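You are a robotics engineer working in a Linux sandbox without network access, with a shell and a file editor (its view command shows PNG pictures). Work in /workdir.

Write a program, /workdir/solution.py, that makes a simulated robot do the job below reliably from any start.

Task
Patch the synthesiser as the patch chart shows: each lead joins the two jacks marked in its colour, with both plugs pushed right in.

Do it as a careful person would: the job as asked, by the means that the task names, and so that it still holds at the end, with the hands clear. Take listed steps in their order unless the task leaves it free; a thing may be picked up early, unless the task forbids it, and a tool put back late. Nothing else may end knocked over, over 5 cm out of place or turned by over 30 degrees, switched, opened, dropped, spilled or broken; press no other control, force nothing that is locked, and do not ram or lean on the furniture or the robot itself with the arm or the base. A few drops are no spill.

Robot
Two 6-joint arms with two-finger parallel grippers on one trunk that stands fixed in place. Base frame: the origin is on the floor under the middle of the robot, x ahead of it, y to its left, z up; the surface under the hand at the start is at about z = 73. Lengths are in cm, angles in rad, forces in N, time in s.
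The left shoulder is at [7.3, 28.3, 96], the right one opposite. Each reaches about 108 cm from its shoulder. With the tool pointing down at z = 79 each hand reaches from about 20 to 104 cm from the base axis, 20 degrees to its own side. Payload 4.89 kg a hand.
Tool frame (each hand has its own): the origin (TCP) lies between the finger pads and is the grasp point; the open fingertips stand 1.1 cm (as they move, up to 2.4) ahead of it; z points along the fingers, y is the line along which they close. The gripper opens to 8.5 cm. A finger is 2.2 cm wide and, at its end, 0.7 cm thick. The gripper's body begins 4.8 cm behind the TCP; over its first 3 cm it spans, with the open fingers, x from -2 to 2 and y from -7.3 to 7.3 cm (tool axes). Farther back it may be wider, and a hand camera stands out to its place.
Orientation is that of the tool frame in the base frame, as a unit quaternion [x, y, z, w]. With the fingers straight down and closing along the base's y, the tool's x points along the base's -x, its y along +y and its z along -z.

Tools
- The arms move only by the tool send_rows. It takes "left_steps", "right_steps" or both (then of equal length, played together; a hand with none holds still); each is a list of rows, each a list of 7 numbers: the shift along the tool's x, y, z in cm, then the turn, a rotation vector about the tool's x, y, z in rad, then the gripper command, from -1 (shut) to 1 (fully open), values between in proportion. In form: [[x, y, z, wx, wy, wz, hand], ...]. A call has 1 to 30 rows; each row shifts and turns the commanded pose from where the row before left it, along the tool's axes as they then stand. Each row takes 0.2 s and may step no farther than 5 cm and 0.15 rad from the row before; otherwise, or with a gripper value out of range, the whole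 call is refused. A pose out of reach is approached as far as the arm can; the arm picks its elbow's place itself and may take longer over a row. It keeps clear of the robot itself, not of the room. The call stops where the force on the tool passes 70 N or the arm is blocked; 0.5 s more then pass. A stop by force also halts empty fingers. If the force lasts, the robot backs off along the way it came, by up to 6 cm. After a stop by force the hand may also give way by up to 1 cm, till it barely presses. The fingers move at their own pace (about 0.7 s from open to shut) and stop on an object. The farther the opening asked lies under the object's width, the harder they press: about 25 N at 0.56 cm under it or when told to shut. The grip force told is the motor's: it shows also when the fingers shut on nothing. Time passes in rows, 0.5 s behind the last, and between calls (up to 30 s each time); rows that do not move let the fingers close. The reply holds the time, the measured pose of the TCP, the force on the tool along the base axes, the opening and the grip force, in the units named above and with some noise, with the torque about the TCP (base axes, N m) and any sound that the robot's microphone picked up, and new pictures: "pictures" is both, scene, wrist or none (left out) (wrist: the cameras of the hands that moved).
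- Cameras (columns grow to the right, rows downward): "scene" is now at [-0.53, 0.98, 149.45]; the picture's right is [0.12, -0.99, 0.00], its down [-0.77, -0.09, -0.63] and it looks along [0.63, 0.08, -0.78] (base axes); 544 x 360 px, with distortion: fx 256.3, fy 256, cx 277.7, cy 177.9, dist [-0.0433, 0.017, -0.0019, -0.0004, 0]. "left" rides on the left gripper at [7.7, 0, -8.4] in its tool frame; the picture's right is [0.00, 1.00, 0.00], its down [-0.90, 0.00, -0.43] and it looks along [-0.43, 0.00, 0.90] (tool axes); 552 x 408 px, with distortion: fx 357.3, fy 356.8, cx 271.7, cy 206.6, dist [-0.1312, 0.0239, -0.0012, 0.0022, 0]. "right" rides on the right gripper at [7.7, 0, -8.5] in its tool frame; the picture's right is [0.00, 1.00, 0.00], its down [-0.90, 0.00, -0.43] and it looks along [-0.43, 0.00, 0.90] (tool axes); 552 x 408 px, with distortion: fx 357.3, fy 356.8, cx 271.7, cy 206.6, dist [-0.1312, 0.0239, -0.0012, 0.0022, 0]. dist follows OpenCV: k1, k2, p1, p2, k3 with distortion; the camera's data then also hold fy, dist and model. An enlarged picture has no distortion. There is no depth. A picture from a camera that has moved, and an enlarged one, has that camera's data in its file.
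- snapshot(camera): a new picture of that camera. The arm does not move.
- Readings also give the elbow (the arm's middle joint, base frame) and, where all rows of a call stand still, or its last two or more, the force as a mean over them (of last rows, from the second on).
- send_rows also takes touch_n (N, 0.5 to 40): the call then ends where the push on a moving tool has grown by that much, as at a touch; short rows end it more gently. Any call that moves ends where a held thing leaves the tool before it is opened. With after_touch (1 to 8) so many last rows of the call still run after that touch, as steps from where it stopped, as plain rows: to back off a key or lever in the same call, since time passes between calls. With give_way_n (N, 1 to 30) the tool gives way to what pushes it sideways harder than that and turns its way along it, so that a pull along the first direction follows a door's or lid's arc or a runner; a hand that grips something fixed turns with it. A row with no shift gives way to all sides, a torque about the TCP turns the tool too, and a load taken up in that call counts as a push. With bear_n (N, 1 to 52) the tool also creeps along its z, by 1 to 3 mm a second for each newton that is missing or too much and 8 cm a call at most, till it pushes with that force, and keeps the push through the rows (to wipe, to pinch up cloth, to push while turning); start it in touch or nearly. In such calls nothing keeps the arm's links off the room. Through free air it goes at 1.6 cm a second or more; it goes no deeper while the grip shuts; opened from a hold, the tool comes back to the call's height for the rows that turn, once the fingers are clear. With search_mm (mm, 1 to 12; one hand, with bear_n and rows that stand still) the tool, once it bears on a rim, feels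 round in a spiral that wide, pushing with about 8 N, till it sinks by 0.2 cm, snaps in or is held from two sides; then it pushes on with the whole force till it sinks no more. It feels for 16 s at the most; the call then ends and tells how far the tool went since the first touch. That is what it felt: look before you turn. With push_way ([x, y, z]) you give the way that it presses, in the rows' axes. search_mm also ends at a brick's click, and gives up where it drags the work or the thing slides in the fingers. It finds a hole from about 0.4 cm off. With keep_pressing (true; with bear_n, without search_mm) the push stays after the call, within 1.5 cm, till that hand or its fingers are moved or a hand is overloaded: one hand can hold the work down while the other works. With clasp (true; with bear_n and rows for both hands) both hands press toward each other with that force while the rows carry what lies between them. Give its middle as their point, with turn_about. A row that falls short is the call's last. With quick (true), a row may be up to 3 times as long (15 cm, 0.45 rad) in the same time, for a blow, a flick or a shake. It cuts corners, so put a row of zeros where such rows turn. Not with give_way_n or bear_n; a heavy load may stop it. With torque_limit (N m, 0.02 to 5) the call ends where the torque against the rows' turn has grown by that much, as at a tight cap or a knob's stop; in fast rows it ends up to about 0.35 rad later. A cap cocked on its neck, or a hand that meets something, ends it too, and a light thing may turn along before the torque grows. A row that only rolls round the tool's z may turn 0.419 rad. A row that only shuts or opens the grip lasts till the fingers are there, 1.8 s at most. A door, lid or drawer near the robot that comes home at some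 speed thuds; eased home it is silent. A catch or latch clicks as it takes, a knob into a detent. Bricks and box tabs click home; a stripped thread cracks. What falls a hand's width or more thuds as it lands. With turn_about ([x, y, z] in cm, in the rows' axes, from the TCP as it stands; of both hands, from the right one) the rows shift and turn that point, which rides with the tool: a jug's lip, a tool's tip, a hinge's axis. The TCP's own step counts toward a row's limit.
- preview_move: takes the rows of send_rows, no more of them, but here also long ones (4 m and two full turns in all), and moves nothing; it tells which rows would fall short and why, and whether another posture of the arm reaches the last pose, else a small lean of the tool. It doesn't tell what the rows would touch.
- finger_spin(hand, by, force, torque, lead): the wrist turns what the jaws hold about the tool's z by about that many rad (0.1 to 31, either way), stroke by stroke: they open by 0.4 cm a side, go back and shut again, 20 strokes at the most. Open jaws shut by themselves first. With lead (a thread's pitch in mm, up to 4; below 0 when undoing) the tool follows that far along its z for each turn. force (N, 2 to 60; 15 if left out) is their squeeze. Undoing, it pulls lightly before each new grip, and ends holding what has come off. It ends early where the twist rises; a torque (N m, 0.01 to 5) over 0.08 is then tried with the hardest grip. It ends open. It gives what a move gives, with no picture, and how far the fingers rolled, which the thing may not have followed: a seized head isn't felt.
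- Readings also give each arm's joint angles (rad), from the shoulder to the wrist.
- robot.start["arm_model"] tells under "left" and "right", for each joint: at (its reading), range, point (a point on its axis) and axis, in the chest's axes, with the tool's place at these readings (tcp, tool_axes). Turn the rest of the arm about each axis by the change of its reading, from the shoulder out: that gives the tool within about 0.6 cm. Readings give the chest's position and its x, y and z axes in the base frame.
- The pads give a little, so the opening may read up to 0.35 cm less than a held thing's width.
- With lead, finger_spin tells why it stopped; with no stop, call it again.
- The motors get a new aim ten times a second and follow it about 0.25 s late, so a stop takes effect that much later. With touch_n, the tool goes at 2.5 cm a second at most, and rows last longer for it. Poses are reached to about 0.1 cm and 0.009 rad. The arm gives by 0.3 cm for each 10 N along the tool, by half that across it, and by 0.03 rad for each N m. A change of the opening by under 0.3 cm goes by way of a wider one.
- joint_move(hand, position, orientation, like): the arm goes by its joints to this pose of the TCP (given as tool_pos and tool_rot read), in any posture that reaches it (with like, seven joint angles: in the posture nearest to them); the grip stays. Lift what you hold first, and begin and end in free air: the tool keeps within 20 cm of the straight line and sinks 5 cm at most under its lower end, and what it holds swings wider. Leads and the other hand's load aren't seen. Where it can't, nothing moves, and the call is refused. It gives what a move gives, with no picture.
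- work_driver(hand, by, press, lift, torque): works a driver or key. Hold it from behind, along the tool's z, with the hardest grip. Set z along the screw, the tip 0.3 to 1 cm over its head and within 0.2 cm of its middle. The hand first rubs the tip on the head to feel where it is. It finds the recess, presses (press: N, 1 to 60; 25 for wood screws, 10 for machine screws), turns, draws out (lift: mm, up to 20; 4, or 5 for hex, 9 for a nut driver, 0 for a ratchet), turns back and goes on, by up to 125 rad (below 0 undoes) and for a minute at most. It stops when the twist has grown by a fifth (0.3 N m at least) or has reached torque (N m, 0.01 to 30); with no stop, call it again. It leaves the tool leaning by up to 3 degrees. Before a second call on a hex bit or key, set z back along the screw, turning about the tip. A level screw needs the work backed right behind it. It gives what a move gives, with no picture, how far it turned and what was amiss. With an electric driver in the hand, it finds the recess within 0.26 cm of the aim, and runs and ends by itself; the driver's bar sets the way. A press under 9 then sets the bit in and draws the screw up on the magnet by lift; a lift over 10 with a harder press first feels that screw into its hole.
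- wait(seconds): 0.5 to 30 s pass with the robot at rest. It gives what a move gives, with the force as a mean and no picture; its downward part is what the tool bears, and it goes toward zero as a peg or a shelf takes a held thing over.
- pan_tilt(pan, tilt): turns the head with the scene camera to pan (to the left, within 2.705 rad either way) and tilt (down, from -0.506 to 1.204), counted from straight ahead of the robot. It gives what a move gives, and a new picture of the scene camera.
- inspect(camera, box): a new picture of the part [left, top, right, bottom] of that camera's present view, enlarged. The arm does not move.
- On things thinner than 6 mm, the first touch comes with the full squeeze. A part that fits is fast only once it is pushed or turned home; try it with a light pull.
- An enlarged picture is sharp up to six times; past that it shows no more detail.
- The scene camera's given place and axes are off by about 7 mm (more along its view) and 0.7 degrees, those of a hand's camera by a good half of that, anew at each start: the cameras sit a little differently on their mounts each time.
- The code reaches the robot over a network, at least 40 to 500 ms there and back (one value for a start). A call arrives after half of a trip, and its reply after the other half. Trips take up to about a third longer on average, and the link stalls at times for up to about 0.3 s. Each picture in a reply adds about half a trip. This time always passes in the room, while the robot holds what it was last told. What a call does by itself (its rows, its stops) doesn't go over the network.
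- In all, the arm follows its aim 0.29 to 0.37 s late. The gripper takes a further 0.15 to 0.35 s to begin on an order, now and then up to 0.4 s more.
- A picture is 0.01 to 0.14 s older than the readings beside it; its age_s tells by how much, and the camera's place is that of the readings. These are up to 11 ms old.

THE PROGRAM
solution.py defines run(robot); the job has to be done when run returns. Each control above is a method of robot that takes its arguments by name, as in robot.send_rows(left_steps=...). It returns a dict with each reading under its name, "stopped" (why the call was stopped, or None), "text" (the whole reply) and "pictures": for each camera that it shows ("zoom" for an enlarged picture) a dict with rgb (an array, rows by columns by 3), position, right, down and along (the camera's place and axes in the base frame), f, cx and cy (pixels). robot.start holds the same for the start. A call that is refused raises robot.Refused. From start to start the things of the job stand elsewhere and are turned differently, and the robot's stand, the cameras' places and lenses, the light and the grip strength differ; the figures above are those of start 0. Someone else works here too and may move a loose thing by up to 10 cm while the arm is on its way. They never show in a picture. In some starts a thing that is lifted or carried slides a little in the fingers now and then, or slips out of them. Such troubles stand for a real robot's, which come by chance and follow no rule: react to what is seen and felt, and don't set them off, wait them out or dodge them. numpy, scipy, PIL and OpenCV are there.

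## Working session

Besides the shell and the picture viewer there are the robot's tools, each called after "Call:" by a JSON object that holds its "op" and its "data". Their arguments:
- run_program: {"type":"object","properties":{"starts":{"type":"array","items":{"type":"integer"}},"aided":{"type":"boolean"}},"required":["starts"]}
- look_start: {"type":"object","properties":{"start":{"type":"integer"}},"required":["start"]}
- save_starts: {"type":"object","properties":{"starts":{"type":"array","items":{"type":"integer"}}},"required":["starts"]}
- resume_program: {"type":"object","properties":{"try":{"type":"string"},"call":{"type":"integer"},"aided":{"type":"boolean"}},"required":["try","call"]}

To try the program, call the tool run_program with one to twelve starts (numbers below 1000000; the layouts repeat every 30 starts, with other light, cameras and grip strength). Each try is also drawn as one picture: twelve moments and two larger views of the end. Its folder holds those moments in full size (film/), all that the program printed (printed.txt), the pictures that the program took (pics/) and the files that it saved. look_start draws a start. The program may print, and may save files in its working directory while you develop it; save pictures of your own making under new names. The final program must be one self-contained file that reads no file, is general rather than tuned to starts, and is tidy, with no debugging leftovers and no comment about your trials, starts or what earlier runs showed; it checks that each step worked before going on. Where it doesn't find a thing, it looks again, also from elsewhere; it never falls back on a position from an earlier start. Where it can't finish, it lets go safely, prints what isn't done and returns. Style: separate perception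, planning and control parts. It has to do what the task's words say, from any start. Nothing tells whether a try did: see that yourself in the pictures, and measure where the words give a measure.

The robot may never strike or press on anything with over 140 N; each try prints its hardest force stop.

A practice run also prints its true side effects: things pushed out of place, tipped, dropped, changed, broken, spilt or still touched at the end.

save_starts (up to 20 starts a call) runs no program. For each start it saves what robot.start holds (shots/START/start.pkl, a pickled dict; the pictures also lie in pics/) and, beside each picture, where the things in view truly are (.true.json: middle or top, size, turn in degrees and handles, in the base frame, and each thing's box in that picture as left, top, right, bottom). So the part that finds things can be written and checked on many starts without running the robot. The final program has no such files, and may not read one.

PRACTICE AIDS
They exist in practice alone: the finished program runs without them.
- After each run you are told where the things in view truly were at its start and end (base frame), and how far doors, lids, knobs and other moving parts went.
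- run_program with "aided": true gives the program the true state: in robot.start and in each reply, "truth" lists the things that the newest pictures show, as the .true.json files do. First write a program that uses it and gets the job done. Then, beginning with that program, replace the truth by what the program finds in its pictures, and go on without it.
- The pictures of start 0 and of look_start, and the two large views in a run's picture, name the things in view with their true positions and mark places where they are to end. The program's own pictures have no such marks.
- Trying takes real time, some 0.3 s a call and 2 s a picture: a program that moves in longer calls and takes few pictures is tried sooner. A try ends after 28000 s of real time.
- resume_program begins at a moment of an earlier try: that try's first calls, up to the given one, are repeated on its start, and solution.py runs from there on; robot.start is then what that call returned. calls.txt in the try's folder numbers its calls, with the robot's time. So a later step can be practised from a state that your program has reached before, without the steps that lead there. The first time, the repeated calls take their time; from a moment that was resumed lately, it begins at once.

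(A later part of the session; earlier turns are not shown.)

Call:
{"op": "run_program", "data": {"starts": [116,117,118,119,120,121,122,123,124,125,150,180], "aided": false}}

```text
start 116: the program ran to its end; ended at 650 s after 401 calls; force stops 0; side effects: none; picture: runs/035_start116/film.png
truly, at the start (base frame, cm): red patch lead middle [71.8, 25.3, 73.2]; red patch plug middle [55.4, 25.3, 73.5], turned 93.0 degrees; red patch plug middle [88.2, 25.3, 73.5], turned -99.0 degrees; yellow patch lead middle [67.6, 10.4, 73.2]; yellow patch plug middle [51.2, 10.8, 73.5], turned -95.0 degrees; yellow patch plug middle [84.0, 10.1, 73.5], turned 90.0 degrees; blue patch lead middle [71.2, -12.3, 73.2]; blue patch plug middle [54.8, -13.0, 73.5], turned 95.0 degrees; blue patch plug middle [87.6, -11.7, 73.5], turned -140.0 degrees; green patch lead middle [74.1, -25.1, 73.2]; green patch plug middle [57.8, -27.3, 73.5], turned 98.0 degrees; green patch plug middle [90.3, -24.5, 73.5], turned -100.0 degrees; purple patch lead middle [73.4, -25.1, 73.4]; purple patch plug middle [58.1, -19.4, 73.5], turned 72.0 degrees; purple patch plug middle [88.0, -32.5, 73.5], turned -124.0 degrees; synthesiser oscillator knob middle [73.9, 10.3, 78.7], turned to 0.0 degrees (shut 0.0, open 280.0)
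truly, at the end (base frame, cm): red patch lead middle [72.7, 6.3, 86.9]; red patch plug middle [69.6, 9.2, 79.1], turned -105.0 degrees; red patch plug middle [69.2, 4.4, 79.1], turned -92.0 degrees; yellow patch lead middle [66.6, -3.5, 86.9]; yellow patch plug middle [67.6, -12.7, 79.1], turned 103.0 degrees; yellow patch plug middle [64.7, 4.9, 79.1], turned 93.0 degrees; blue patch lead middle [66.3, 1.2, 85.1]; blue patch plug middle [68.9, 1.1, 79.1], turned -125.0 degrees; blue patch plug middle [64.1, -3.1, 79.1], turned -169.0 degrees; green patch lead middle [70.7, 2.3, 85.6]; green patch plug middle [68.0, -8.1, 79.1], turned 102.0 degrees; green patch plug middle [69.9, 12.6, 79.1], turned 70.0 degrees; purple patch lead middle [65.4, 2.9, 85.2]; purple patch plug middle [65.6, 13.0, 79.1], turned -140.0 degrees; purple patch plug middle [68.5, -3.5, 79.1], turned -22.0 degrees; extra long block middle [76.8, 43.5, 78.2], turned -95.0 degrees
truly, parts that move: synthesiser oscillator knob turns from 0 (shut) to 280 (open) degrees: 0 at the start, 0 to 0 on the way, 0 at the end; synthesiser amplifier knob turns from 0 (shut) to 280 (open) degrees: 0 at the start, 0 to 0 on the way, 0 at the end; synthesiser modulator knob turns from 0 (shut) to 280 (open) degrees: 140 at the start, 140 to 140 on the way, 140 at the end; synthesiser filter knob turns from 0 (shut) to 280 (open) degrees: 140 at the start, 140 to 140 on the way, 140 at the end; synthesiser envelope knob turns from 0 (shut) to 280 (open) degrees: 0 at the start, 0 to 0 on the way, 0 at the end

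start 117: the program ran to its end; ended at 616 s after 363 calls; force stops 0; side effects: none; picture: runs/035_start117/film.png
truly, at the start (base frame, cm): red patch lead middle [61.5, 23.2, 73.2]; red patch plug middle [45.1, 23.9, 73.5], turned 90.0 degrees; red patch plug middle [77.8, 22.4, 73.5], turned -102.0 degrees; yellow patch lead middle [62.8, 15.9, 73.2]; yellow patch plug middle [46.4, 15.6, 73.5], turned -95.0 degrees; yellow patch plug middle [79.2, 16.2, 73.5], turned 93.0 degrees; blue patch lead middle [65.3, -21.9, 73.2]; blue patch plug middle [48.9, -22.7, 73.5], turned 95.0 degrees; blue patch plug middle [81.7, -21.3, 73.5], turned -135.0 degrees; green patch lead middle [65.8, -30.0, 73.2]; green patch plug middle [49.8, -26.4, 73.5], turned 81.0 degrees; green patch plug middle [81.7, -33.9, 73.5], turned -104.0 degrees; purple patch lead middle [62.2, -31.9, 73.4]; purple patch plug middle [46.1, -34.7, 73.5], turned -81.0 degrees; purple patch plug middle [78.1, -27.7, 73.5], turned 106.0 degrees; synthesiser oscillator knob middle [68.7, 9.1, 78.7], turned to 0.0 degrees (shut 0.0, open 280.0)
truly, at the end (base frame, cm): red patch lead middle [65.5, 10.4, 84.7]; red patch plug middle [63.1, 3.8, 79.1], turned -91.0 degrees; red patch plug middle [64.1, 8.5, 79.1], turned -146.0 degrees; yellow patch lead middle [60.8, -4.0, 86.6]; yellow patch plug middle [59.8, -13.0, 79.1], turned 89.0 degrees; yellow patch plug middle [58.8, 4.7, 79.1], turned 72.0 degrees; blue patch lead middle [60.1, -5.6, 85.1]; blue patch plug middle [62.5, 0.5, 79.1], turned 71.0 degrees; blue patch plug middle [57.3, -3.2, 79.1], turned 120.0 degrees; green patch lead middle [64.4, 1.6, 85.6]; green patch plug middle [60.7, -8.5, 79.1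], turned 96.0 degrees; green patch plug middle [64.7, 11.9, 79.1], turned 64.0 degrees; purple patch lead middle [63.5, 4.5, 86.4]; purple patch plug middle [61.6, -4.0, 79.1], turned -33.0 degrees; purple patch plug middle [60.4, 12.7, 79.1], turned -167.0 degrees; extra long block middle [66.8, 43.5, 78.2], turned -95.0 degrees
truly, parts that move: synthesiser oscillator knob turns from 0 (shut) to 280 (open) degrees: 0 at the start, 0 to 0 on the way, 0 at the end; synthesiser amplifier knob turns from 0 (shut) to 280 (open) degrees: 0 at the start, 0 to 0 on the way, 0 at the end; synthesiser filter knob turns from 0 (shut) to 280 (open) degrees: 140 at the start, 140 to 140 on the way, 140 at the end; synthesiser modulator knob turns from 0 (shut) to 280 (open) degrees: 140 at the start, 140 to 140 on the way, 140 at the end; synthesiser envelope knob turns from 0 (shut) to 280 (open) degrees: 0 at the start, 0 to 0 on the way, 0 at the end

start 118: the program ran to its end; ended at 538 s after 327 calls; force stops 0; side effects: none; picture: runs/035_start118/film.png
truly, at the start (base frame, cm): red patch lead middle [72.9, 30.7, 73.2]; red patch plug middle [56.7, 33.0, 73.5], turned 89.0 degrees; red patch plug middle [88.9, 27.1, 73.5], turned -104.0 degrees; yellow patch lead middle [71.1, 31.1, 73.5]; yellow patch plug middle [54.9, 28.9, 73.5], turned -84.0 degrees; yellow patch plug middle [86.9, 35.3, 73.5], turned 107.0 degrees; blue patch lead middle [64.4, -11.8, 73.2]; blue patch plug middle [48.1, -13.0, 73.5], turned 97.0 degrees; blue patch plug middle [80.8, -10.5, 73.5], turned -133.0 degrees; green patch lead middle [56.8, -19.4, 73.2]; green patch plug middle [40.5, -20.7, 73.5], turned 98.0 degrees; green patch plug middle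 [73.2, -18.5, 73.5], turned -88.0 degrees; purple patch lead middle [67.1, -25.0, 73.2]; purple patch plug middle [51.1, -21.3, 73.5], turned -106.0 degrees; purple patch plug middle [83.1, -28.4, 73.5], turned 80.0 degrees; synthesiser oscillator knob middle [61.1, 17.9, 78.7], turned to 0.0 degrees (shut 0.0, open 280.0)
truly, at the end (base frame, cm): red patch lead middle [59.6, 13.9, 86.8]; red patch plug middle [56.6, 16.9, 79.1], turned -103.0 degrees; red patch plug middle [55.9, 12.1, 79.1], turned -96.0 degrees; yellow patch lead middle [54.0, 3.6, 86.5]; yellow patch plug middle [51.6, 12.8, 79.1], turned -120.0 degrees; yellow patch plug middle [53.5, -4.9, 79.1], turned 23.0 degrees; blue patch lead middle [55.5, 5.1, 86.7]; blue patch plug middle [50.4, 4.8, 79.1], turned 105.0 degrees; blue patch plug middle [55.4, 8.8, 79.1], turned 77.0 degrees; green patch lead middle [57.5, 9.9, 85.5]; green patch plug middle [54.1, -0.3, 79.1], turned 103.0 degrees; green patch plug middle [57.1, 20.2, 79.1], turned 80.0 degrees; purple patch lead middle [56.7, 13.0, 85.9]; purple patch plug middle [54.8, 4.2, 79.1], turned 106.0 degrees; purple patch plug middle [52.8, 20.9, 79.1], turned 87.0 degrees; extra long block middle [66.8, 53.5, 78.2], turned -95.0 degrees
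truly, parts that move: synthesiser oscillator knob turns from 0 (shut) to 280 (open) degrees: 0 at the start, 0 to 0 on the way, 0 at the end; synthesiser amplifier knob turns from 0 (shut) to 280 (open) degrees: 0 at the start, 0 to 0 on the way, 0 at the end; synthesiser modulator knob turns from 0 (shut) to 280 (open) degrees: 140 at the start, 140 to 140 on the way, 140 at the end; synthesiser filter knob turns from 0 (shut) to 280 (open) degrees: 140 at the start, 140 to 140 on the way, 140 at the end; synthesiser envelope knob turns from 0 (shut) to 280 (open) degrees: 0 at the start, 0 to 0 on the way, 0 at the end
yellow lead: the left hand fell short of its goal

start 119: the program ran to its end; ended at 585 s after 365 calls; force stops 0; side effects: none; picture: runs/035_start119/film.png
truly, at the start (base frame, cm): red patch lead middle [73.9, 28.6, 73.5]; red patch plug middle [59.0, 35.3, 73.5], turned -115.0 degrees; red patch plug middle [89.6, 23.8, 73.5], turned 76.0 degrees; yellow patch lead middle [72.6, 29.6, 73.2]; yellow patch plug middle [56.2, 29.1, 73.5], turned -93.0 degrees; yellow patch plug middle [89.0, 29.3, 73.5], turned 86.0 degrees; blue patch lead middle [73.7, -12.8, 73.2]; blue patch plug middle [57.3, -13.8, 73.5], turned 96.0 degrees; blue patch plug middle [90.1, -11.9, 73.5], turned -134.0 degrees; green patch lead middle [69.3, -17.8, 73.2]; green patch plug middle [52.9, -17.8, 73.5], turned 92.0 degrees; green patch plug middle [85.7, -17.8, 73.5], turned -93.0 degrees; purple patch lead middle [67.4, -21.8, 73.2]; purple patch plug middle [51.1, -22.5, 73.5], turned -90.0 degrees; purple patch plug middle [83.8, -21.0, 73.5], turned 94.0 degrees; synthesiser amplifier knob middle [66.3, -5.0, 78.7], turned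 to 0.0 degrees (shut 0.0, open 280.0)
truly, at the end (base frame, cm): red patch lead middle [66.8, 15.2, 86.9]; red patch plug middle [63.9, 17.3, 79.1], turned 168.0 degrees; red patch plug middle [63.4, 12.5, 79.1], turned -2.0 degrees; yellow patch lead middle [63.2, 4.1, 85.4]; yellow patch plug middle [59.0, 12.9, 79.1], turned 96.0 degrees; yellow patch plug middle [62.0, -4.6, 79.1], turned 69.0 degrees; blue patch lead middle [61.8, 3.0, 85.4]; blue patch plug middle [63.1, 9.1, 79.1], turned 76.0 degrees; blue patch plug middle [58.4, 4.9, 79.1], turned 137.0 degrees; green patch lead middle [64.8, 10.4, 85.7]; green patch plug middle [62.4, -0.1, 79.1], turned 102.0 degrees; green patch plug middle [64.1, 20.7, 79.1], turned 69.0 degrees; purple patch lead middle [63.6, 13.1, 86.4]; purple patch plug middle [62.8, 4.5, 79.1], turned 106.0 degrees; purple patch plug middle [59.8, 21.0, 79.1], turned 63.0 degrees; extra long block middle [76.8, 53.5, 78.2], turned -95.0 degrees
truly, parts that move: synthesiser amplifier knob turns from 0 (shut) to 280 (open) degrees: 0 at the start, 0 to 0 on the way, 0 at the end; synthesiser oscillator knob turns from 0 (shut) to 280 (open) degrees: 0 at the start, 0 to 0 on the way, 0 at the end; synthesiser modulator knob turns from 0 (shut) to 280 (open) degrees: 140 at the start, 140 to 140 on the way, 140 at the end; synthesiser filter knob turns from 0 (shut) to 280 (open) degrees: 140 at the start, 140 to 140 on the way, 140 at the end; synthesiser envelope knob turns from 0 (shut) to 280 (open) degrees: 0 at the start, 0 to 0 on the way, 0 at the end

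start 120: the program ran to its end; ended at 667 s after 360 calls; force stops 0; side effects: none; picture: runs/035_start120/film.png
truly, at the start (base frame, cm): red patch lead middle [74.3, 32.0, 73.2]; red patch plug middle [58.1, 29.9, 73.5], turned 93.0 degrees; red patch plug middle [90.4, 34.3, 73.5], turned -122.0 degrees; yellow patch lead middle [69.1, 31.1, 73.4]; yellow patch plug middle [53.1, 34.8, 73.5], turned -103.0 degrees; yellow patch plug middle [85.3, 28.9, 73.5], turned 87.0 degrees; blue patch lead middle [75.1, -19.7, 73.5]; blue patch plug middle [67.3, -32.7, 74.2], turned 28.0 degrees; blue patch plug middle [89.3, -14.7, 73.5], turned 89.0 degrees; green patch lead middle [61.9, -11.9, 73.2]; green patch plug middle [46.3, -16.9, 73.5], turned 109.0 degrees; green patch plug middle [77.5, -7.0, 73.5], turned -75.0 degrees; purple patch lead middle [77.1, -21.5, 73.2]; purple patch plug middle [61.0, -24.3, 73.5], turned -83.0 degrees; purple patch plug middle [93.3, -18.6, 73.5], turned 102.0 degrees; synthesiser amplifier knob middle [62.6, -3.4, 78.7], turned to 0.0 degrees (shut 0.0, open 280.0)
truly, at the end (base frame, cm): red patch lead middle [60.4, 20.2, 85.8]; red patch plug middle [59.0, 13.9, 79.1], turned -81.0 degrees; red patch plug middle [59.2, 18.8, 79.1], turned -148.0 degrees; yellow patch lead middle [59.3, 5.7, 85.3]; yellow patch plug middle [54.6, 14.1, 79.1], turned 63.0 degrees; yellow patch plug middle [58.3, -3.2, 79.1], turned 97.0 degrees; blue patch lead middle [57.6, 4.4, 85.8]; blue patch plug middle [58.9, 10.6, 79.1], turned -79.0 degrees; blue patch plug middle [54.3, 6.1, 79.1], turned -62.0 degrees; green patch lead middle [60.4, 11.9, 85.7]; green patch plug middle [58.5, 1.4, 79.1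], turned 108.0 degrees; green patch plug middle [59.4, 22.1, 79.1], turned 74.0 degrees; purple patch lead middle [59.3, 14.8, 86.2]; purple patch plug middle [58.7, 6.0, 79.1], turned 104.0 degrees; purple patch plug middle [55.0, 22.3, 79.1], turned 83.0 degrees; extra long block middle [71.8, 53.5, 78.2], turned -95.0 degrees
truly, parts that move: synthesiser amplifier knob turns from 0 (shut) to 280 (open) degrees: 0 at the start, 0 to 0 on the way, 0 at the end; synthesiser oscillator knob turns from 0 (shut) to 280 (open) degrees: 0 at the start, 0 to 0 on the way, 0 at the end; synthesiser modulator knob turns from 0 (shut) to 280 (open) degrees: 140 at the start, 140 to 140 on the way, 140 at the end; synthesiser envelope knob turns from 0 (shut) to 280 (open) degrees: 0 at the start, 0 to 0 on the way, 0 at the end; synthesiser filter knob turns from 0 (shut) to 280 (open) degrees: 140 at the start, 140 to 140 on the way, 140 at the end

start 121: the program ran to its end; ended at 526 s after 330 calls; force stops 0; side effects: none; picture: runs/035_start121/film.png
truly, at the start (base frame, cm): red patch lead middle [69.9, 23.0, 73.2]; red patch plug middle [53.5, 23.3, 73.5], turned 92.0 degrees; red patch plug middle [86.3, 22.7, 73.5], turned -100.0 degrees; yellow patch lead middle [74.1, 18.4, 73.2]; yellow patch plug middle [57.8, 19.9, 73.5], turned -99.0 degrees; yellow patch plug middle [90.5, 17.0, 73.5], turned 86.0 degrees; blue patch lead middle [73.5, -13.0, 73.4]; blue patch plug middle [66.2, 0.5, 73.5], turned -172.0 degrees; blue patch plug middle [87.1, -21.0, 73.5], turned 71.0 degrees; green patch lead middle [55.2, -32.9, 73.7]; green patch plug middle [51.2, -17.8, 73.5], turned 30.0 degrees; green patch plug middle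 [50.3, -47.3, 73.6], turned 154.0 degrees; purple patch lead middle [69.0, -28.6, 73.2]; purple patch plug middle [52.8, -31.2, 73.5], turned -82.0 degrees; purple patch plug middle [85.2, -25.9, 73.5], turned 101.0 degrees; extra long block middle [71.8, 43.5, 78.2], turned -95.0 degrees
truly, at the end (base frame, cm): red patch lead middle [60.8, 5.3, 87.2]; red patch plug middle [57.6, 7.3, 79.1], turned -94.0 degrees; red patch plug middle [58.2, 2.5, 79.1], turned -77.0 degrees; yellow patch lead middle [58.8, -5.8, 86.3]; yellow patch plug middle [53.8, 2.1, 79.1], turned -108.0 degrees; yellow patch plug middle [60.0, -14.5, 79.1], turned -74.0 degrees; blue patch lead middle [58.1, -6.9, 85.9]; blue patch plug middle [58.5, -0.8, 79.1], turned 44.0 degrees; blue patch plug middle [54.7, -5.9, 79.1], turned -169.0 degrees; green patch lead middle [53.1, -35.5, 73.5]; green patch plug middle [52.1, -19.2, 73.5], turned 8.0 degrees; green patch plug middle [51.1, -51.6, 73.7], turned 171.0 degrees; purple patch lead middle [57.9, 2.0, 86.4]; purple patch plug middle [52.9, 10.2, 79.1], turned 88.0 degrees; purple patch plug middle [59.1, -5.4, 79.1], turned 154.0 degrees; extra long block middle [71.8, 43.5, 78.2], turned -95.0 degrees
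truly, parts that move: synthesiser amplifier knob turns from 0 (shut) to 280 (open) degrees: 0 at the start, 0 to 0 on the way, 0 at the end; synthesiser oscillator knob turns from 0 (shut) to 280 (open) degrees: 0 at the start, 0 to 0 on the way, 0 at the end; synthesiser modulator knob turns from 0 (shut) to 280 (open) degrees: 140 at the start, 140 to 140 on the way, 140 at the end; synthesiser filter knob turns from 0 (shut) to 280 (open) degrees: 140 at the start, 140 to 140 on the way, 140 at the end; synthesiser envelope knob turns from 0 (shut) to 280 (open) degrees: 0 at the start, 0 to 0 on the way, 0 at the end
green lead: it is caught in a cloth, which it would drag along
Not done: the green lead from OSC PITCH to LFO OUT.

start 122: the program ran to its end; ended at 530 s after 357 calls; force stops 0; side effects: none; picture: runs/035_start122/film.png
truly, at the start (base frame, cm): red patch lead middle [71.7, 23.9, 73.2]; red patch plug middle [56.4, 28.8, 73.5], turned 69.0 degrees; red patch plug middle [88.0, 22.9, 73.5], turned -90.0 degrees; yellow patch lead middle [63.3, 21.0, 73.2]; yellow patch plug middle [79.6, 19.7, 73.5], turned 86.0 degrees; blue patch lead middle [64.7, -22.7, 73.2]; blue patch plug middle [81.1, -22.7, 73.5], turned -138.0 degrees; green patch lead middle [64.7, -25.5, 73.2]; green patch plug middle [48.3, -25.4, 73.5], turned 91.0 degrees; green patch plug middle [81.1, -25.7, 73.5], turned -93.0 degrees; purple patch lead middle [64.4, -30.8, 73.2]; purple patch plug middle [48.0, -32.3, 73.5], turned -88.0 degrees; purple patch plug middle [80.7, -29.2, 73.5], turned 97.0 degrees; red t-shirt middle [63.9, -49.7, 74.0]; synthesiser oscillator knob middle [65.3, 6.7, 78.7], turned to 0.0 degrees (shut 0.0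, open 280.0); synthesiser filter knob middle [62.1, -0.9, 78.7], turned to 140.0 degrees (shut 0.0, open 280.0)
truly, at the end (base frame, cm): red patch lead middle [62.8, 3.2, 86.9]; red patch plug middle [60.7, 6.8, 79.1], turned -120.0 degrees; red patch plug middle [58.8, 2.3, 79.1], turned -113.0 degrees; yellow patch lead middle [55.2, -5.3, 86.4]; yellow patch plug middle [54.8, 4.1, 79.1], turned -122.0 degrees; yellow patch plug middle [52.2, -13.5, 79.1], turned -105.0 degrees; blue patch lead middle [56.5, -4.4, 86.8]; blue patch plug middle [51.7, -3.4, 79.1], turned 89.0 degrees; blue patch plug middle [57.5, -0.8, 79.1], turned 61.0 degrees; green patch lead middle [59.6, -0.1, 85.6]; green patch plug middle [54.0, -9.3, 79.1], turned 82.0 degrees; green patch plug middle [62.0, 9.9, 79.1], turned 53.0 degrees; purple patch lead middle [59.6, 2.9, 86.1]; purple patch plug middle [55.8, -5.0, 79.1], turned 79.0 degrees; purple patch plug middle [57.9, 11.6, 79.1], turned 56.0 degrees; extra long block middle [66.8, 43.5, 78.2], turned -95.0 degrees
truly, parts that move: synthesiser oscillator knob turns from 0 (shut) to 280 (open) degrees: 0 at the start, 0 to 0 on the way, 0 at the end; synthesiser filter knob turns from 0 (shut) to 280 (open) degrees: 140 at the start, 140 to 140 on the way, 140 at the end; synthesiser amplifier knob turns from 0 (shut) to 280 (open) degrees: 0 at the start, 0 to 0 on the way, 0 at the end; synthesiser modulator knob turns from 0 (shut) to 280 (open) degrees: 140 at the start, 140 to 140 on the way, 140 at the end; synthesiser envelope knob turns from 0 (shut) to 280 (open) degrees: 0 at the start, 0 to 0 on the way, 0 at the end

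start 123: the program ran to its end; ended at 674 s after 353 calls; force stops 0; side effects: none; picture: runs/035_start123/film.png
truly, at the start (base frame, cm): red patch lead middle [70.7, 23.6, 73.2]; red patch plug middle [54.3, 23.6, 73.5], turned 93.0 degrees; red patch plug middle [87.1, 23.6, 73.5], turned -99.0 degrees; yellow patch lead middle [78.3, 20.2, 73.2]; yellow patch plug middle [61.9, 20.7, 73.5], turned -95.0 degrees; yellow patch plug middle [94.7, 19.7, 73.5], turned 90.0 degrees; blue patch lead middle [73.9, -11.1, 73.2]; blue patch plug middle [57.6, -12.1, 73.5], turned 96.0 degrees; blue patch plug middle [90.3, -10.1, 73.5], turned -134.0 degrees; green patch lead middle [71.0, -23.1, 73.2]; green patch plug middle [54.7, -21.5, 73.5], turned 86.0 degrees; green patch plug middle [87.3, -24.8, 73.5], turned -98.0 degrees; purple patch lead middle [73.8, -32.0, 73.2]; purple patch plug middle [57.5, -30.3, 73.5], turned -99.0 degrees; purple patch plug middle [90.2, -33.7, 73.5], turned 86.0 degrees; synthesiser oscillator knob middle [79.2, 8.4, 78.7], turned to 0.0 degrees (shut 0.0, open 280.0)
truly, at the end (base frame, cm): red patch lead middle [76.2, 9.1, 85.7]; red patch plug middle [73.8, 3.0, 79.1], turned -91.0 degrees; red patch plug middle [74.7, 7.7, 79.1], turned -157.0 degrees; yellow patch lead middle [71.5, -5.2, 86.7]; yellow patch plug middle [69.5, 3.8, 79.1], turned -106.0 degrees; yellow patch plug middle [70.7, -13.9, 79.1], turned -95.0 degrees; blue patch lead middle [72.8, -3.5, 87.4]; blue patch plug middle [73.2, -0.4, 79.1], turned -160.0 degrees; blue patch plug middle [68.1, -4.1, 79.1], turned -85.0 degrees; green patch lead middle [74.9, 0.8, 85.7]; green patch plug middle [71.6, -9.4, 79.1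], turned 109.0 degrees; green patch plug middle [75.3, 11.0, 79.1], turned 65.0 degrees; purple patch lead middle [73.9, 3.7, 86.5]; purple patch plug middle [72.4, -4.9, 79.1], turned 93.0 degrees; purple patch plug middle [71.0, 11.8, 79.1], turned 71.0 degrees; extra long block middle [76.8, 43.5, 78.2], turned -95.0 degrees
truly, parts that move: synthesiser oscillator knob turns from 0 (shut) to 280 (open) degrees: 0 at the start, 0 to 0 on the way, 0 at the end; synthesiser amplifier knob turns from 0 (shut) to 280 (open) degrees: 0 at the start, 0 to 0 on the way, 0 at the end; synthesiser modulator knob turns from 0 (shut) to 280 (open) degrees: 140 at the start, 140 to 140 on the way, 140 at the end; synthesiser envelope knob turns from 0 (shut) to 280 (open) degrees: 0 at the start, 0 to 0 on the way, 0 at the end; synthesiser filter knob turns from 0 (shut) to 280 (open) degrees: 140 at the start, 140 to 140 on the way, 140 at the end

start 124: the program ran to its end; ended at 655 s after 384 calls; force stops 0; side effects: none; picture: runs/035_start124/film.png
truly, at the start (base frame, cm): red patch lead middle [89.5, 21.6, 73.2]; red patch plug middle [73.3, 24.2, 73.5], turned 84.0 degrees; red patch plug middle [105.7, 19.0, 73.5], turned -108.0 degrees; yellow patch lead middle [82.0, 12.3, 73.2]; yellow patch plug middle [65.7, 10.3, 73.5], turned -85.0 degrees; yellow patch plug middle [98.2, 14.4, 73.5], turned 99.0 degrees; blue patch lead middle [79.1, -11.3, 73.2]; blue patch plug middle [62.8, -9.4, 73.5], turned 86.0 degrees; blue patch plug middle [95.4, -13.3, 73.5], turned -150.0 degrees; green patch lead middle [78.2, -20.3, 73.2]; green patch plug middle [61.9, -21.9, 73.5], turned 97.0 degrees; purple patch lead middle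 [82.1, -29.6, 73.2]; purple patch plug middle [65.9, -31.8, 73.5], turned -85.0 degrees; purple patch plug middle [98.4, -27.3, 73.5], turned 100.0 degrees; synthesiser oscillator knob middle [83.6, 10.4, 78.7], turned to 0.0 degrees (shut 0.0, open 280.0); red t-shirt middle [83.9, -49.7, 74.0]
truly, at the end (base frame, cm): red patch lead middle [82.9, 6.3, 87.1]; red patch plug middle [79.6, 8.4, 79.1], turned -93.0 degrees; red patch plug middle [80.1, 3.6, 79.1], turned -74.0 degrees; yellow patch lead middle [79.6, -4.8, 86.8]; yellow patch plug middle [82.1, -13.5, 79.1], turned 119.0 degrees; yellow patch plug middle [75.7, 3.1, 79.1], turned 92.0 degrees; blue patch lead middle [80.1, -3.5, 87.8]; blue patch plug middle [80.5, 0.2, 79.1], turned -94.0 degrees; blue patch plug middle [76.6, -4.8, 79.1], turned -82.0 degrees; green patch lead middle [81.8, 1.9, 85.7]; green patch plug middle [81.5, -8.9, 79.1], turned 118.0 degrees; green patch plug middle [79.2, 11.8, 79.1], turned 83.0 degrees; purple patch lead middle [79.6, 4.2, 86.7]; purple patch plug middle [81.0, -4.3, 79.1], turned 106.0 degrees; purple patch plug middle [74.8, 11.3, 79.1], turned 87.0 degrees
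truly, parts that move: synthesiser oscillator knob turns from 0 (shut) to 280 (open) degrees: 0 at the start, 0 to 0 on the way, 0 at the end; synthesiser amplifier knob turns from 0 (shut) to 280 (open) degrees: 0 at the start, 0 to 0 on the way, 0 at the end; synthesiser modulator knob turns from 0 (shut) to 280 (open) degrees: 140 at the start, 140 to 140 on the way, 140 at the end; synthesiser filter knob turns from 0 (shut) to 280 (open) degrees: 140 at the start, 140 to 140 on the way, 140 at the end; synthesiser envelope knob turns from 0 (shut) to 280 (open) degrees: 0 at the start, 0 to 0 on the way, 0 at the end

start 125: the program ran to its end; ended at 662 s after 371 calls; force stops 0; side effects: none; picture: runs/035_start125/film.png
truly, at the start (base frame, cm): red patch lead middle [69.1, 25.0, 73.2]; red patch plug middle [52.8, 27.2, 73.5], turned 85.0 degrees; red patch plug middle [85.3, 22.8, 73.5], turned -107.0 degrees; yellow patch lead middle [54.3, 16.4, 73.2]; yellow patch plug middle [38.7, 21.5, 73.5], turned -110.0 degrees; yellow patch plug middle [69.9, 11.4, 73.5], turned 74.0 degrees; blue patch lead middle [53.6, -14.5, 73.2]; blue patch plug middle [37.5, -11.3, 73.5], turned 87.0 degrees; blue patch plug middle [69.7, -17.7, 73.5], turned -140.0 degrees; green patch lead middle [55.9, -16.8, 73.4]; green patch plug middle [39.8, -20.1, 73.5], turned 100.0 degrees; green patch plug middle [72.1, -14.4, 73.5], turned -82.0 degrees; purple patch lead middle [57.2, -27.7, 73.2]; purple patch plug middle [41.2, -24.2, 73.5], turned -105.0 degrees; purple patch plug middle [73.3, -31.2, 73.5], turned 79.0 degrees; synthesiser oscillator knob middle [58.8, 13.0, 78.7], turned to 0.0 degrees (shut 0.0, open 280.0)
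truly, at the end (base frame, cm): red patch lead middle [57.2, 8.9, 87.1]; red patch plug middle [54.5, 11.8, 79.1], turned -109.0 degrees; red patch plug middle [53.8, 7.0, 79.1], turned -87.0 degrees; yellow patch lead middle [51.2, -0.7, 86.6]; yellow patch plug middle [51.5, -10.0, 79.1], turned 176.0 degrees; yellow patch plug middle [49.4, 7.6, 79.1], turned 97.0 degrees; blue patch lead middle [52.2, 1.5, 87.9]; blue patch plug middle [53.4, 3.7, 79.1], turned -134.0 degrees; blue patch plug middle [48.4, -0.3, 79.1], turned -70.0 degrees; green patch lead middle [54.9, 5.0, 85.7]; green patch plug middle [52.1, -5.5, 79.1], turned 147.0 degrees; green patch plug middle [54.9, 15.2, 79.1], turned 16.0 degrees; purple patch lead middle [53.8, 7.9, 86.5]; purple patch plug middle [52.8, -0.9, 79.1], turned 96.0 degrees; purple patch plug middle [50.5, 15.7, 79.1], turned 83.0 degrees; extra long block middle [61.8, 48.5, 78.2], turned -95.0 degrees
truly, parts that move: synthesiser oscillator knob turns from 0 (shut) to 280 (open) degrees: 0 at the start, 0 to 0 on the way, 0 at the end; synthesiser amplifier knob turns from 0 (shut) to 280 (open) degrees: 0 at the start, 0 to 0 on the way, 0 at the end; synthesiser filter knob turns from 0 (shut) to 280 (open) degrees: 140 at the start, 140 to 140 on the way, 140 at the end; synthesiser modulator knob turns from 0 (shut) to 280 (open) degrees: 140 at the start, 140 to 140 on the way, 140 at the end; synthesiser envelope knob turns from 0 (shut) to 280 (open) degrees: 0 at the start, 0 to 0 on the way, 0 at the end

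start 150: the program ran to its end; ended at 568 s after 357 calls; force stops 0; side effects: none; picture: runs/035_start150/film.png
truly, at the start (base frame, cm): red patch lead middle [74.3, 32.0, 73.2]; red patch plug middle [58.1, 29.9, 73.5], turned 93.0 degrees; red patch plug middle [90.4, 34.3, 73.5], turned -122.0 degrees; yellow patch lead middle [69.1, 31.1, 73.4]; yellow patch plug middle [53.1, 34.8, 73.5], turned -103.0 degrees; yellow patch plug middle [85.3, 28.9, 73.5], turned 87.0 degrees; blue patch lead middle [75.1, -19.7, 73.5]; blue patch plug middle [67.3, -32.7, 74.2], turned 27.0 degrees; blue patch plug middle [89.3, -14.7, 73.5], turned 89.0 degrees; green patch lead middle [61.9, -11.9, 73.2]; green patch plug middle [46.3, -16.9, 73.5], turned 109.0 degrees; green patch plug middle [77.5, -7.0, 73.5], turned -75.0 degrees; purple patch lead middle [77.1, -21.5, 73.2]; purple patch plug middle [61.0, -24.3, 73.5], turned -83.0 degrees; purple patch plug middle [93.3, -18.6, 73.5], turned 102.0 degrees; synthesiser oscillator knob middle [63.6, 20.3, 78.7], turned to 0.0 degrees (shut 0.0, open 280.0)
truly, at the end (base frame, cm): red patch lead middle [60.7, 20.1, 85.9]; red patch plug middle [59.0, 13.9, 79.1], turned -79.0 degrees; red patch plug middle [59.2, 18.8, 79.1], turned -149.0 degrees; yellow patch lead middle [59.3, 6.5, 85.2]; yellow patch plug middle [58.3, -3.2, 79.1], turned 95.0 degrees; yellow patch plug middle [54.6, 14.1, 79.1], turned 46.0 degrees; blue patch lead middle [58.1, 4.5, 85.5]; blue patch plug middle [58.9, 10.6, 79.1], turned -60.0 degrees; blue patch plug middle [54.3, 6.2, 79.1], turned -77.0 degrees; green patch lead middle [60.7, 11.9, 85.5]; green patch plug middle [58.5, 1.4, 79.1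], turned 104.0 degrees; green patch plug middle [59.4, 22.1, 79.1], turned 71.0 degrees; purple patch lead middle [59.7, 15.0, 85.9]; purple patch plug middle [58.7, 6.0, 79.1], turned 101.0 degrees; purple patch plug middle [55.0, 22.3, 79.1], turned 87.0 degrees; extra long block middle [71.8, 53.5, 78.2], turned -95.0 degrees
truly, parts that move: synthesiser oscillator knob turns from 0 (shut) to 280 (open) degrees: 0 at the start, 0 to 0 on the way, 0 at the end; synthesiser amplifier knob turns from 0 (shut) to 280 (open) degrees: 0 at the start, 0 to 0 on the way, 0 at the end; synthesiser modulator knob turns from 0 (shut) to 280 (open) degrees: 140 at the start, 140 to 140 on the way, 140 at the end; synthesiser envelope knob turns from 0 (shut) to 280 (open) degrees: 0 at the start, 0 to 0 on the way, 0 at the end; synthesiser filter knob turns from 0 (shut) to 280 (open) degrees: 140 at the start, 140 to 140 on the way, 140 at the end

start 180: the program ran to its end; ended at 639 s after 343 calls; force stops 0; side effects: none; picture: runs/035_start180/film.png
truly, at the start (base frame, cm): red patch lead middle [74.3, 32.0, 73.2]; red patch plug middle [58.1, 29.9, 73.5], turned 93.0 degrees; red patch plug middle [90.4, 34.3, 73.5], turned -122.0 degrees; yellow patch lead middle [69.1, 31.1, 73.4]; yellow patch plug middle [53.1, 34.8, 73.5], turned -103.0 degrees; yellow patch plug middle [85.3, 28.9, 73.5], turned 87.0 degrees; blue patch lead middle [75.1, -19.7, 73.5]; blue patch plug middle [67.3, -32.7, 74.2], turned 27.0 degrees; blue patch plug middle [89.3, -14.7, 73.5], turned 89.0 degrees; green patch lead middle [61.9, -11.9, 73.2]; green patch plug middle [46.3, -16.9, 73.5], turned 109.0 degrees; green patch plug middle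 [77.5, -7.0, 73.5], turned -75.0 degrees; purple patch lead middle [77.1, -21.5, 73.2]; purple patch plug middle [61.0, -24.3, 73.5], turned -83.0 degrees; purple patch plug middle [93.3, -18.6, 73.5], turned 102.0 degrees; synthesiser oscillator knob middle [63.6, 20.3, 78.7], turned to 0.0 degrees (shut 0.0, open 280.0)
truly, at the end (base frame, cm): red patch lead middle [60.4, 20.3, 85.7]; red patch plug middle [59.0, 13.9, 79.1], turned -79.0 degrees; red patch plug middle [59.3, 18.8, 79.1], turned -148.0 degrees; yellow patch lead middle [59.2, 6.6, 85.3]; yellow patch plug middle [58.3, -3.2, 79.1], turned 86.0 degrees; yellow patch plug middle [54.6, 14.1, 79.1], turned 46.0 degrees; blue patch lead middle [57.8, 4.3, 85.4]; blue patch plug middle [58.9, 10.6, 79.1], turned -92.0 degrees; blue patch plug middle [54.3, 6.2, 79.1], turned -48.0 degrees; green patch lead middle [60.5, 11.9, 85.6]; green patch plug middle [58.5, 1.4, 79.1], turned 108.0 degrees; green patch plug middle [59.4, 22.1, 79.1], turned 73.0 degrees; purple patch lead middle [59.6, 14.9, 86.0]; purple patch plug middle [58.7, 6.0, 79.1], turned 103.0 degrees; purple patch plug middle [55.0, 22.3, 79.1], turned 88.0 degrees; extra long block middle [71.8, 53.5, 78.2], turned -95.0 degrees
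truly, parts that move: synthesiser oscillator knob turns from 0 (shut) to 280 (open) degrees: 0 at the start, 0 to 0 on the way, 0 at the end; synthesiser amplifier knob turns from 0 (shut) to 280 (open) degrees: 0 at the start, 0 to 0 on the way, 0 at the end; synthesiser modulator knob turns from 0 (shut) to 280 (open) degrees: 140 at the start, 140 to 140 on the way, 140 at the end; synthesiser envelope knob turns from 0 (shut) to 280 (open) degrees: 0 at the start, 0 to 0 on the way, 0 at the end; synthesiser filter knob turns from 0 (shut) to 280 (open) degrees: 140 at the start, 140 to 140 on the way, 140 at the end
```

```bash
ls -la /workdir | head -50; wc -l /workdir/solution.py
```

```text
total 288
drwxr-xr-x  11 agent agent  4096 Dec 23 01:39 .
drwxr-xr-x  22 root  root   4096 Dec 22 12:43 ..
drwxr-xr-x   2 agent agent  4096 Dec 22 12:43 __pycache__
-rw-r--r--   1 agent agent   275 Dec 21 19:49 build.py
-rw-r--r--   1 agent agent  2767 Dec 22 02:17 dev.py
-rw-r--r--   1 agent agent  5384 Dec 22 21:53 dry.py
-rw-r--r--   1 agent agent   397 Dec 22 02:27 ed.py
drwxr-xr-x   2 agent agent  4096 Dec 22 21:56 exp
-rw-r--r--   1 agent agent  4976 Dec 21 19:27 lib0.py
-rw-r--r--   1 agent agent  3090 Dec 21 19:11 meas1.py
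-rw-r--r--   1 agent agent   920 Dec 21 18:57 mont.py
drwxr-xr-x   8 agent agent  4096 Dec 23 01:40 old
drwxr-xr-x   2 agent agent  4096 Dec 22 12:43 pics
drwxr-xr-x 143 agent agent  4096 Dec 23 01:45 runs
drwxr-xr-x  32 agent agent  4096 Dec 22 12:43 shots
-rw-r--r--   1 agent agent 92951 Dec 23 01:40 solution.py
drwxr-xr-x   2 agent agent  4096 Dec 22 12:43 src
drwxr-xr-x   3 agent agent  4096 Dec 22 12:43 start0
-rw-r--r--   1 agent agent  1932 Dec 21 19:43 synths.pkl
-rw-r--r--   1 agent agent   845 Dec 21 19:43 t1.py
-rw-r--r--   1 agent agent   985 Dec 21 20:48 t10.py
-rw-r--r--   1 agent agent   946 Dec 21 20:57 t11.py
-rw-r--r--   1 agent agent  1396 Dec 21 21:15 t12.py
-rw-r--r--   1 agent agent   577 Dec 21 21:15 t13.py
-rw-r--r--   1 agent agent  2850 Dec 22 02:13 t14.py
-rw-r--r--   1 agent agent   497 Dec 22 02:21 t15.py
-rw-r--r--   1 agent agent  1816 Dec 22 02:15 t16.py
-rw-r--r--   1 agent agent   653 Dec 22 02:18 t17.py
-rw-r--r--   1 agent agent  1817 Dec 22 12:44 t18.py
-rw-r--r--   1 agent agent  1689 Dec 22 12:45 t19.py
-rw-r--r--   1 agent agent   613 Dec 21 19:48 t2.py
-rw-r--r--   1 agent agent   357 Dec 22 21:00 t20.py
-rw-r--r--   1 agent agent   820 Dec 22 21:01 t21.py
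-rw-r--r--   1 agent agent  1022 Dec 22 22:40 t22.py
-rw-r--r--   1 agent agent   302 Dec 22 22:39 t23.py
-rw-r--r--   1 agent agent   915 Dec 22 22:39 t24.py
-rw-r--r--   1 agent agent   792 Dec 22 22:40 t25.py
-rw-r--r--   1 agent agent   951 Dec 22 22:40 t26.py
-rw-r--r--   1 agent agent  1098 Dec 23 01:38 t27.py
-rw-r--r--   1 agent agent  1817 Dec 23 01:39 t28.py
-rw-r--r--   1 agent agent   365 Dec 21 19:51 t3.py
-rw-r--r--   1 agent agent   839 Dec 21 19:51 t4.py
-rw-r--r--   1 agent agent  1175 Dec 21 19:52 t5.py
-rw-r--r--   1 agent agent  1745 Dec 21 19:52 t6.py
-rw-r--r--   1 agent agent  1395 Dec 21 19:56 t7.py
-rw-r--r--   1 agent agent  1305 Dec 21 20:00 t8.py
-rw-r--r--   1 agent agent   545 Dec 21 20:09 t9.py
-rw-r--r--   1 agent agent     0 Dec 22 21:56 trace.txt
drwxr-xr-x   2 agent agent  4096 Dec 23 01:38 v
1887 /workdir/solution.py
```

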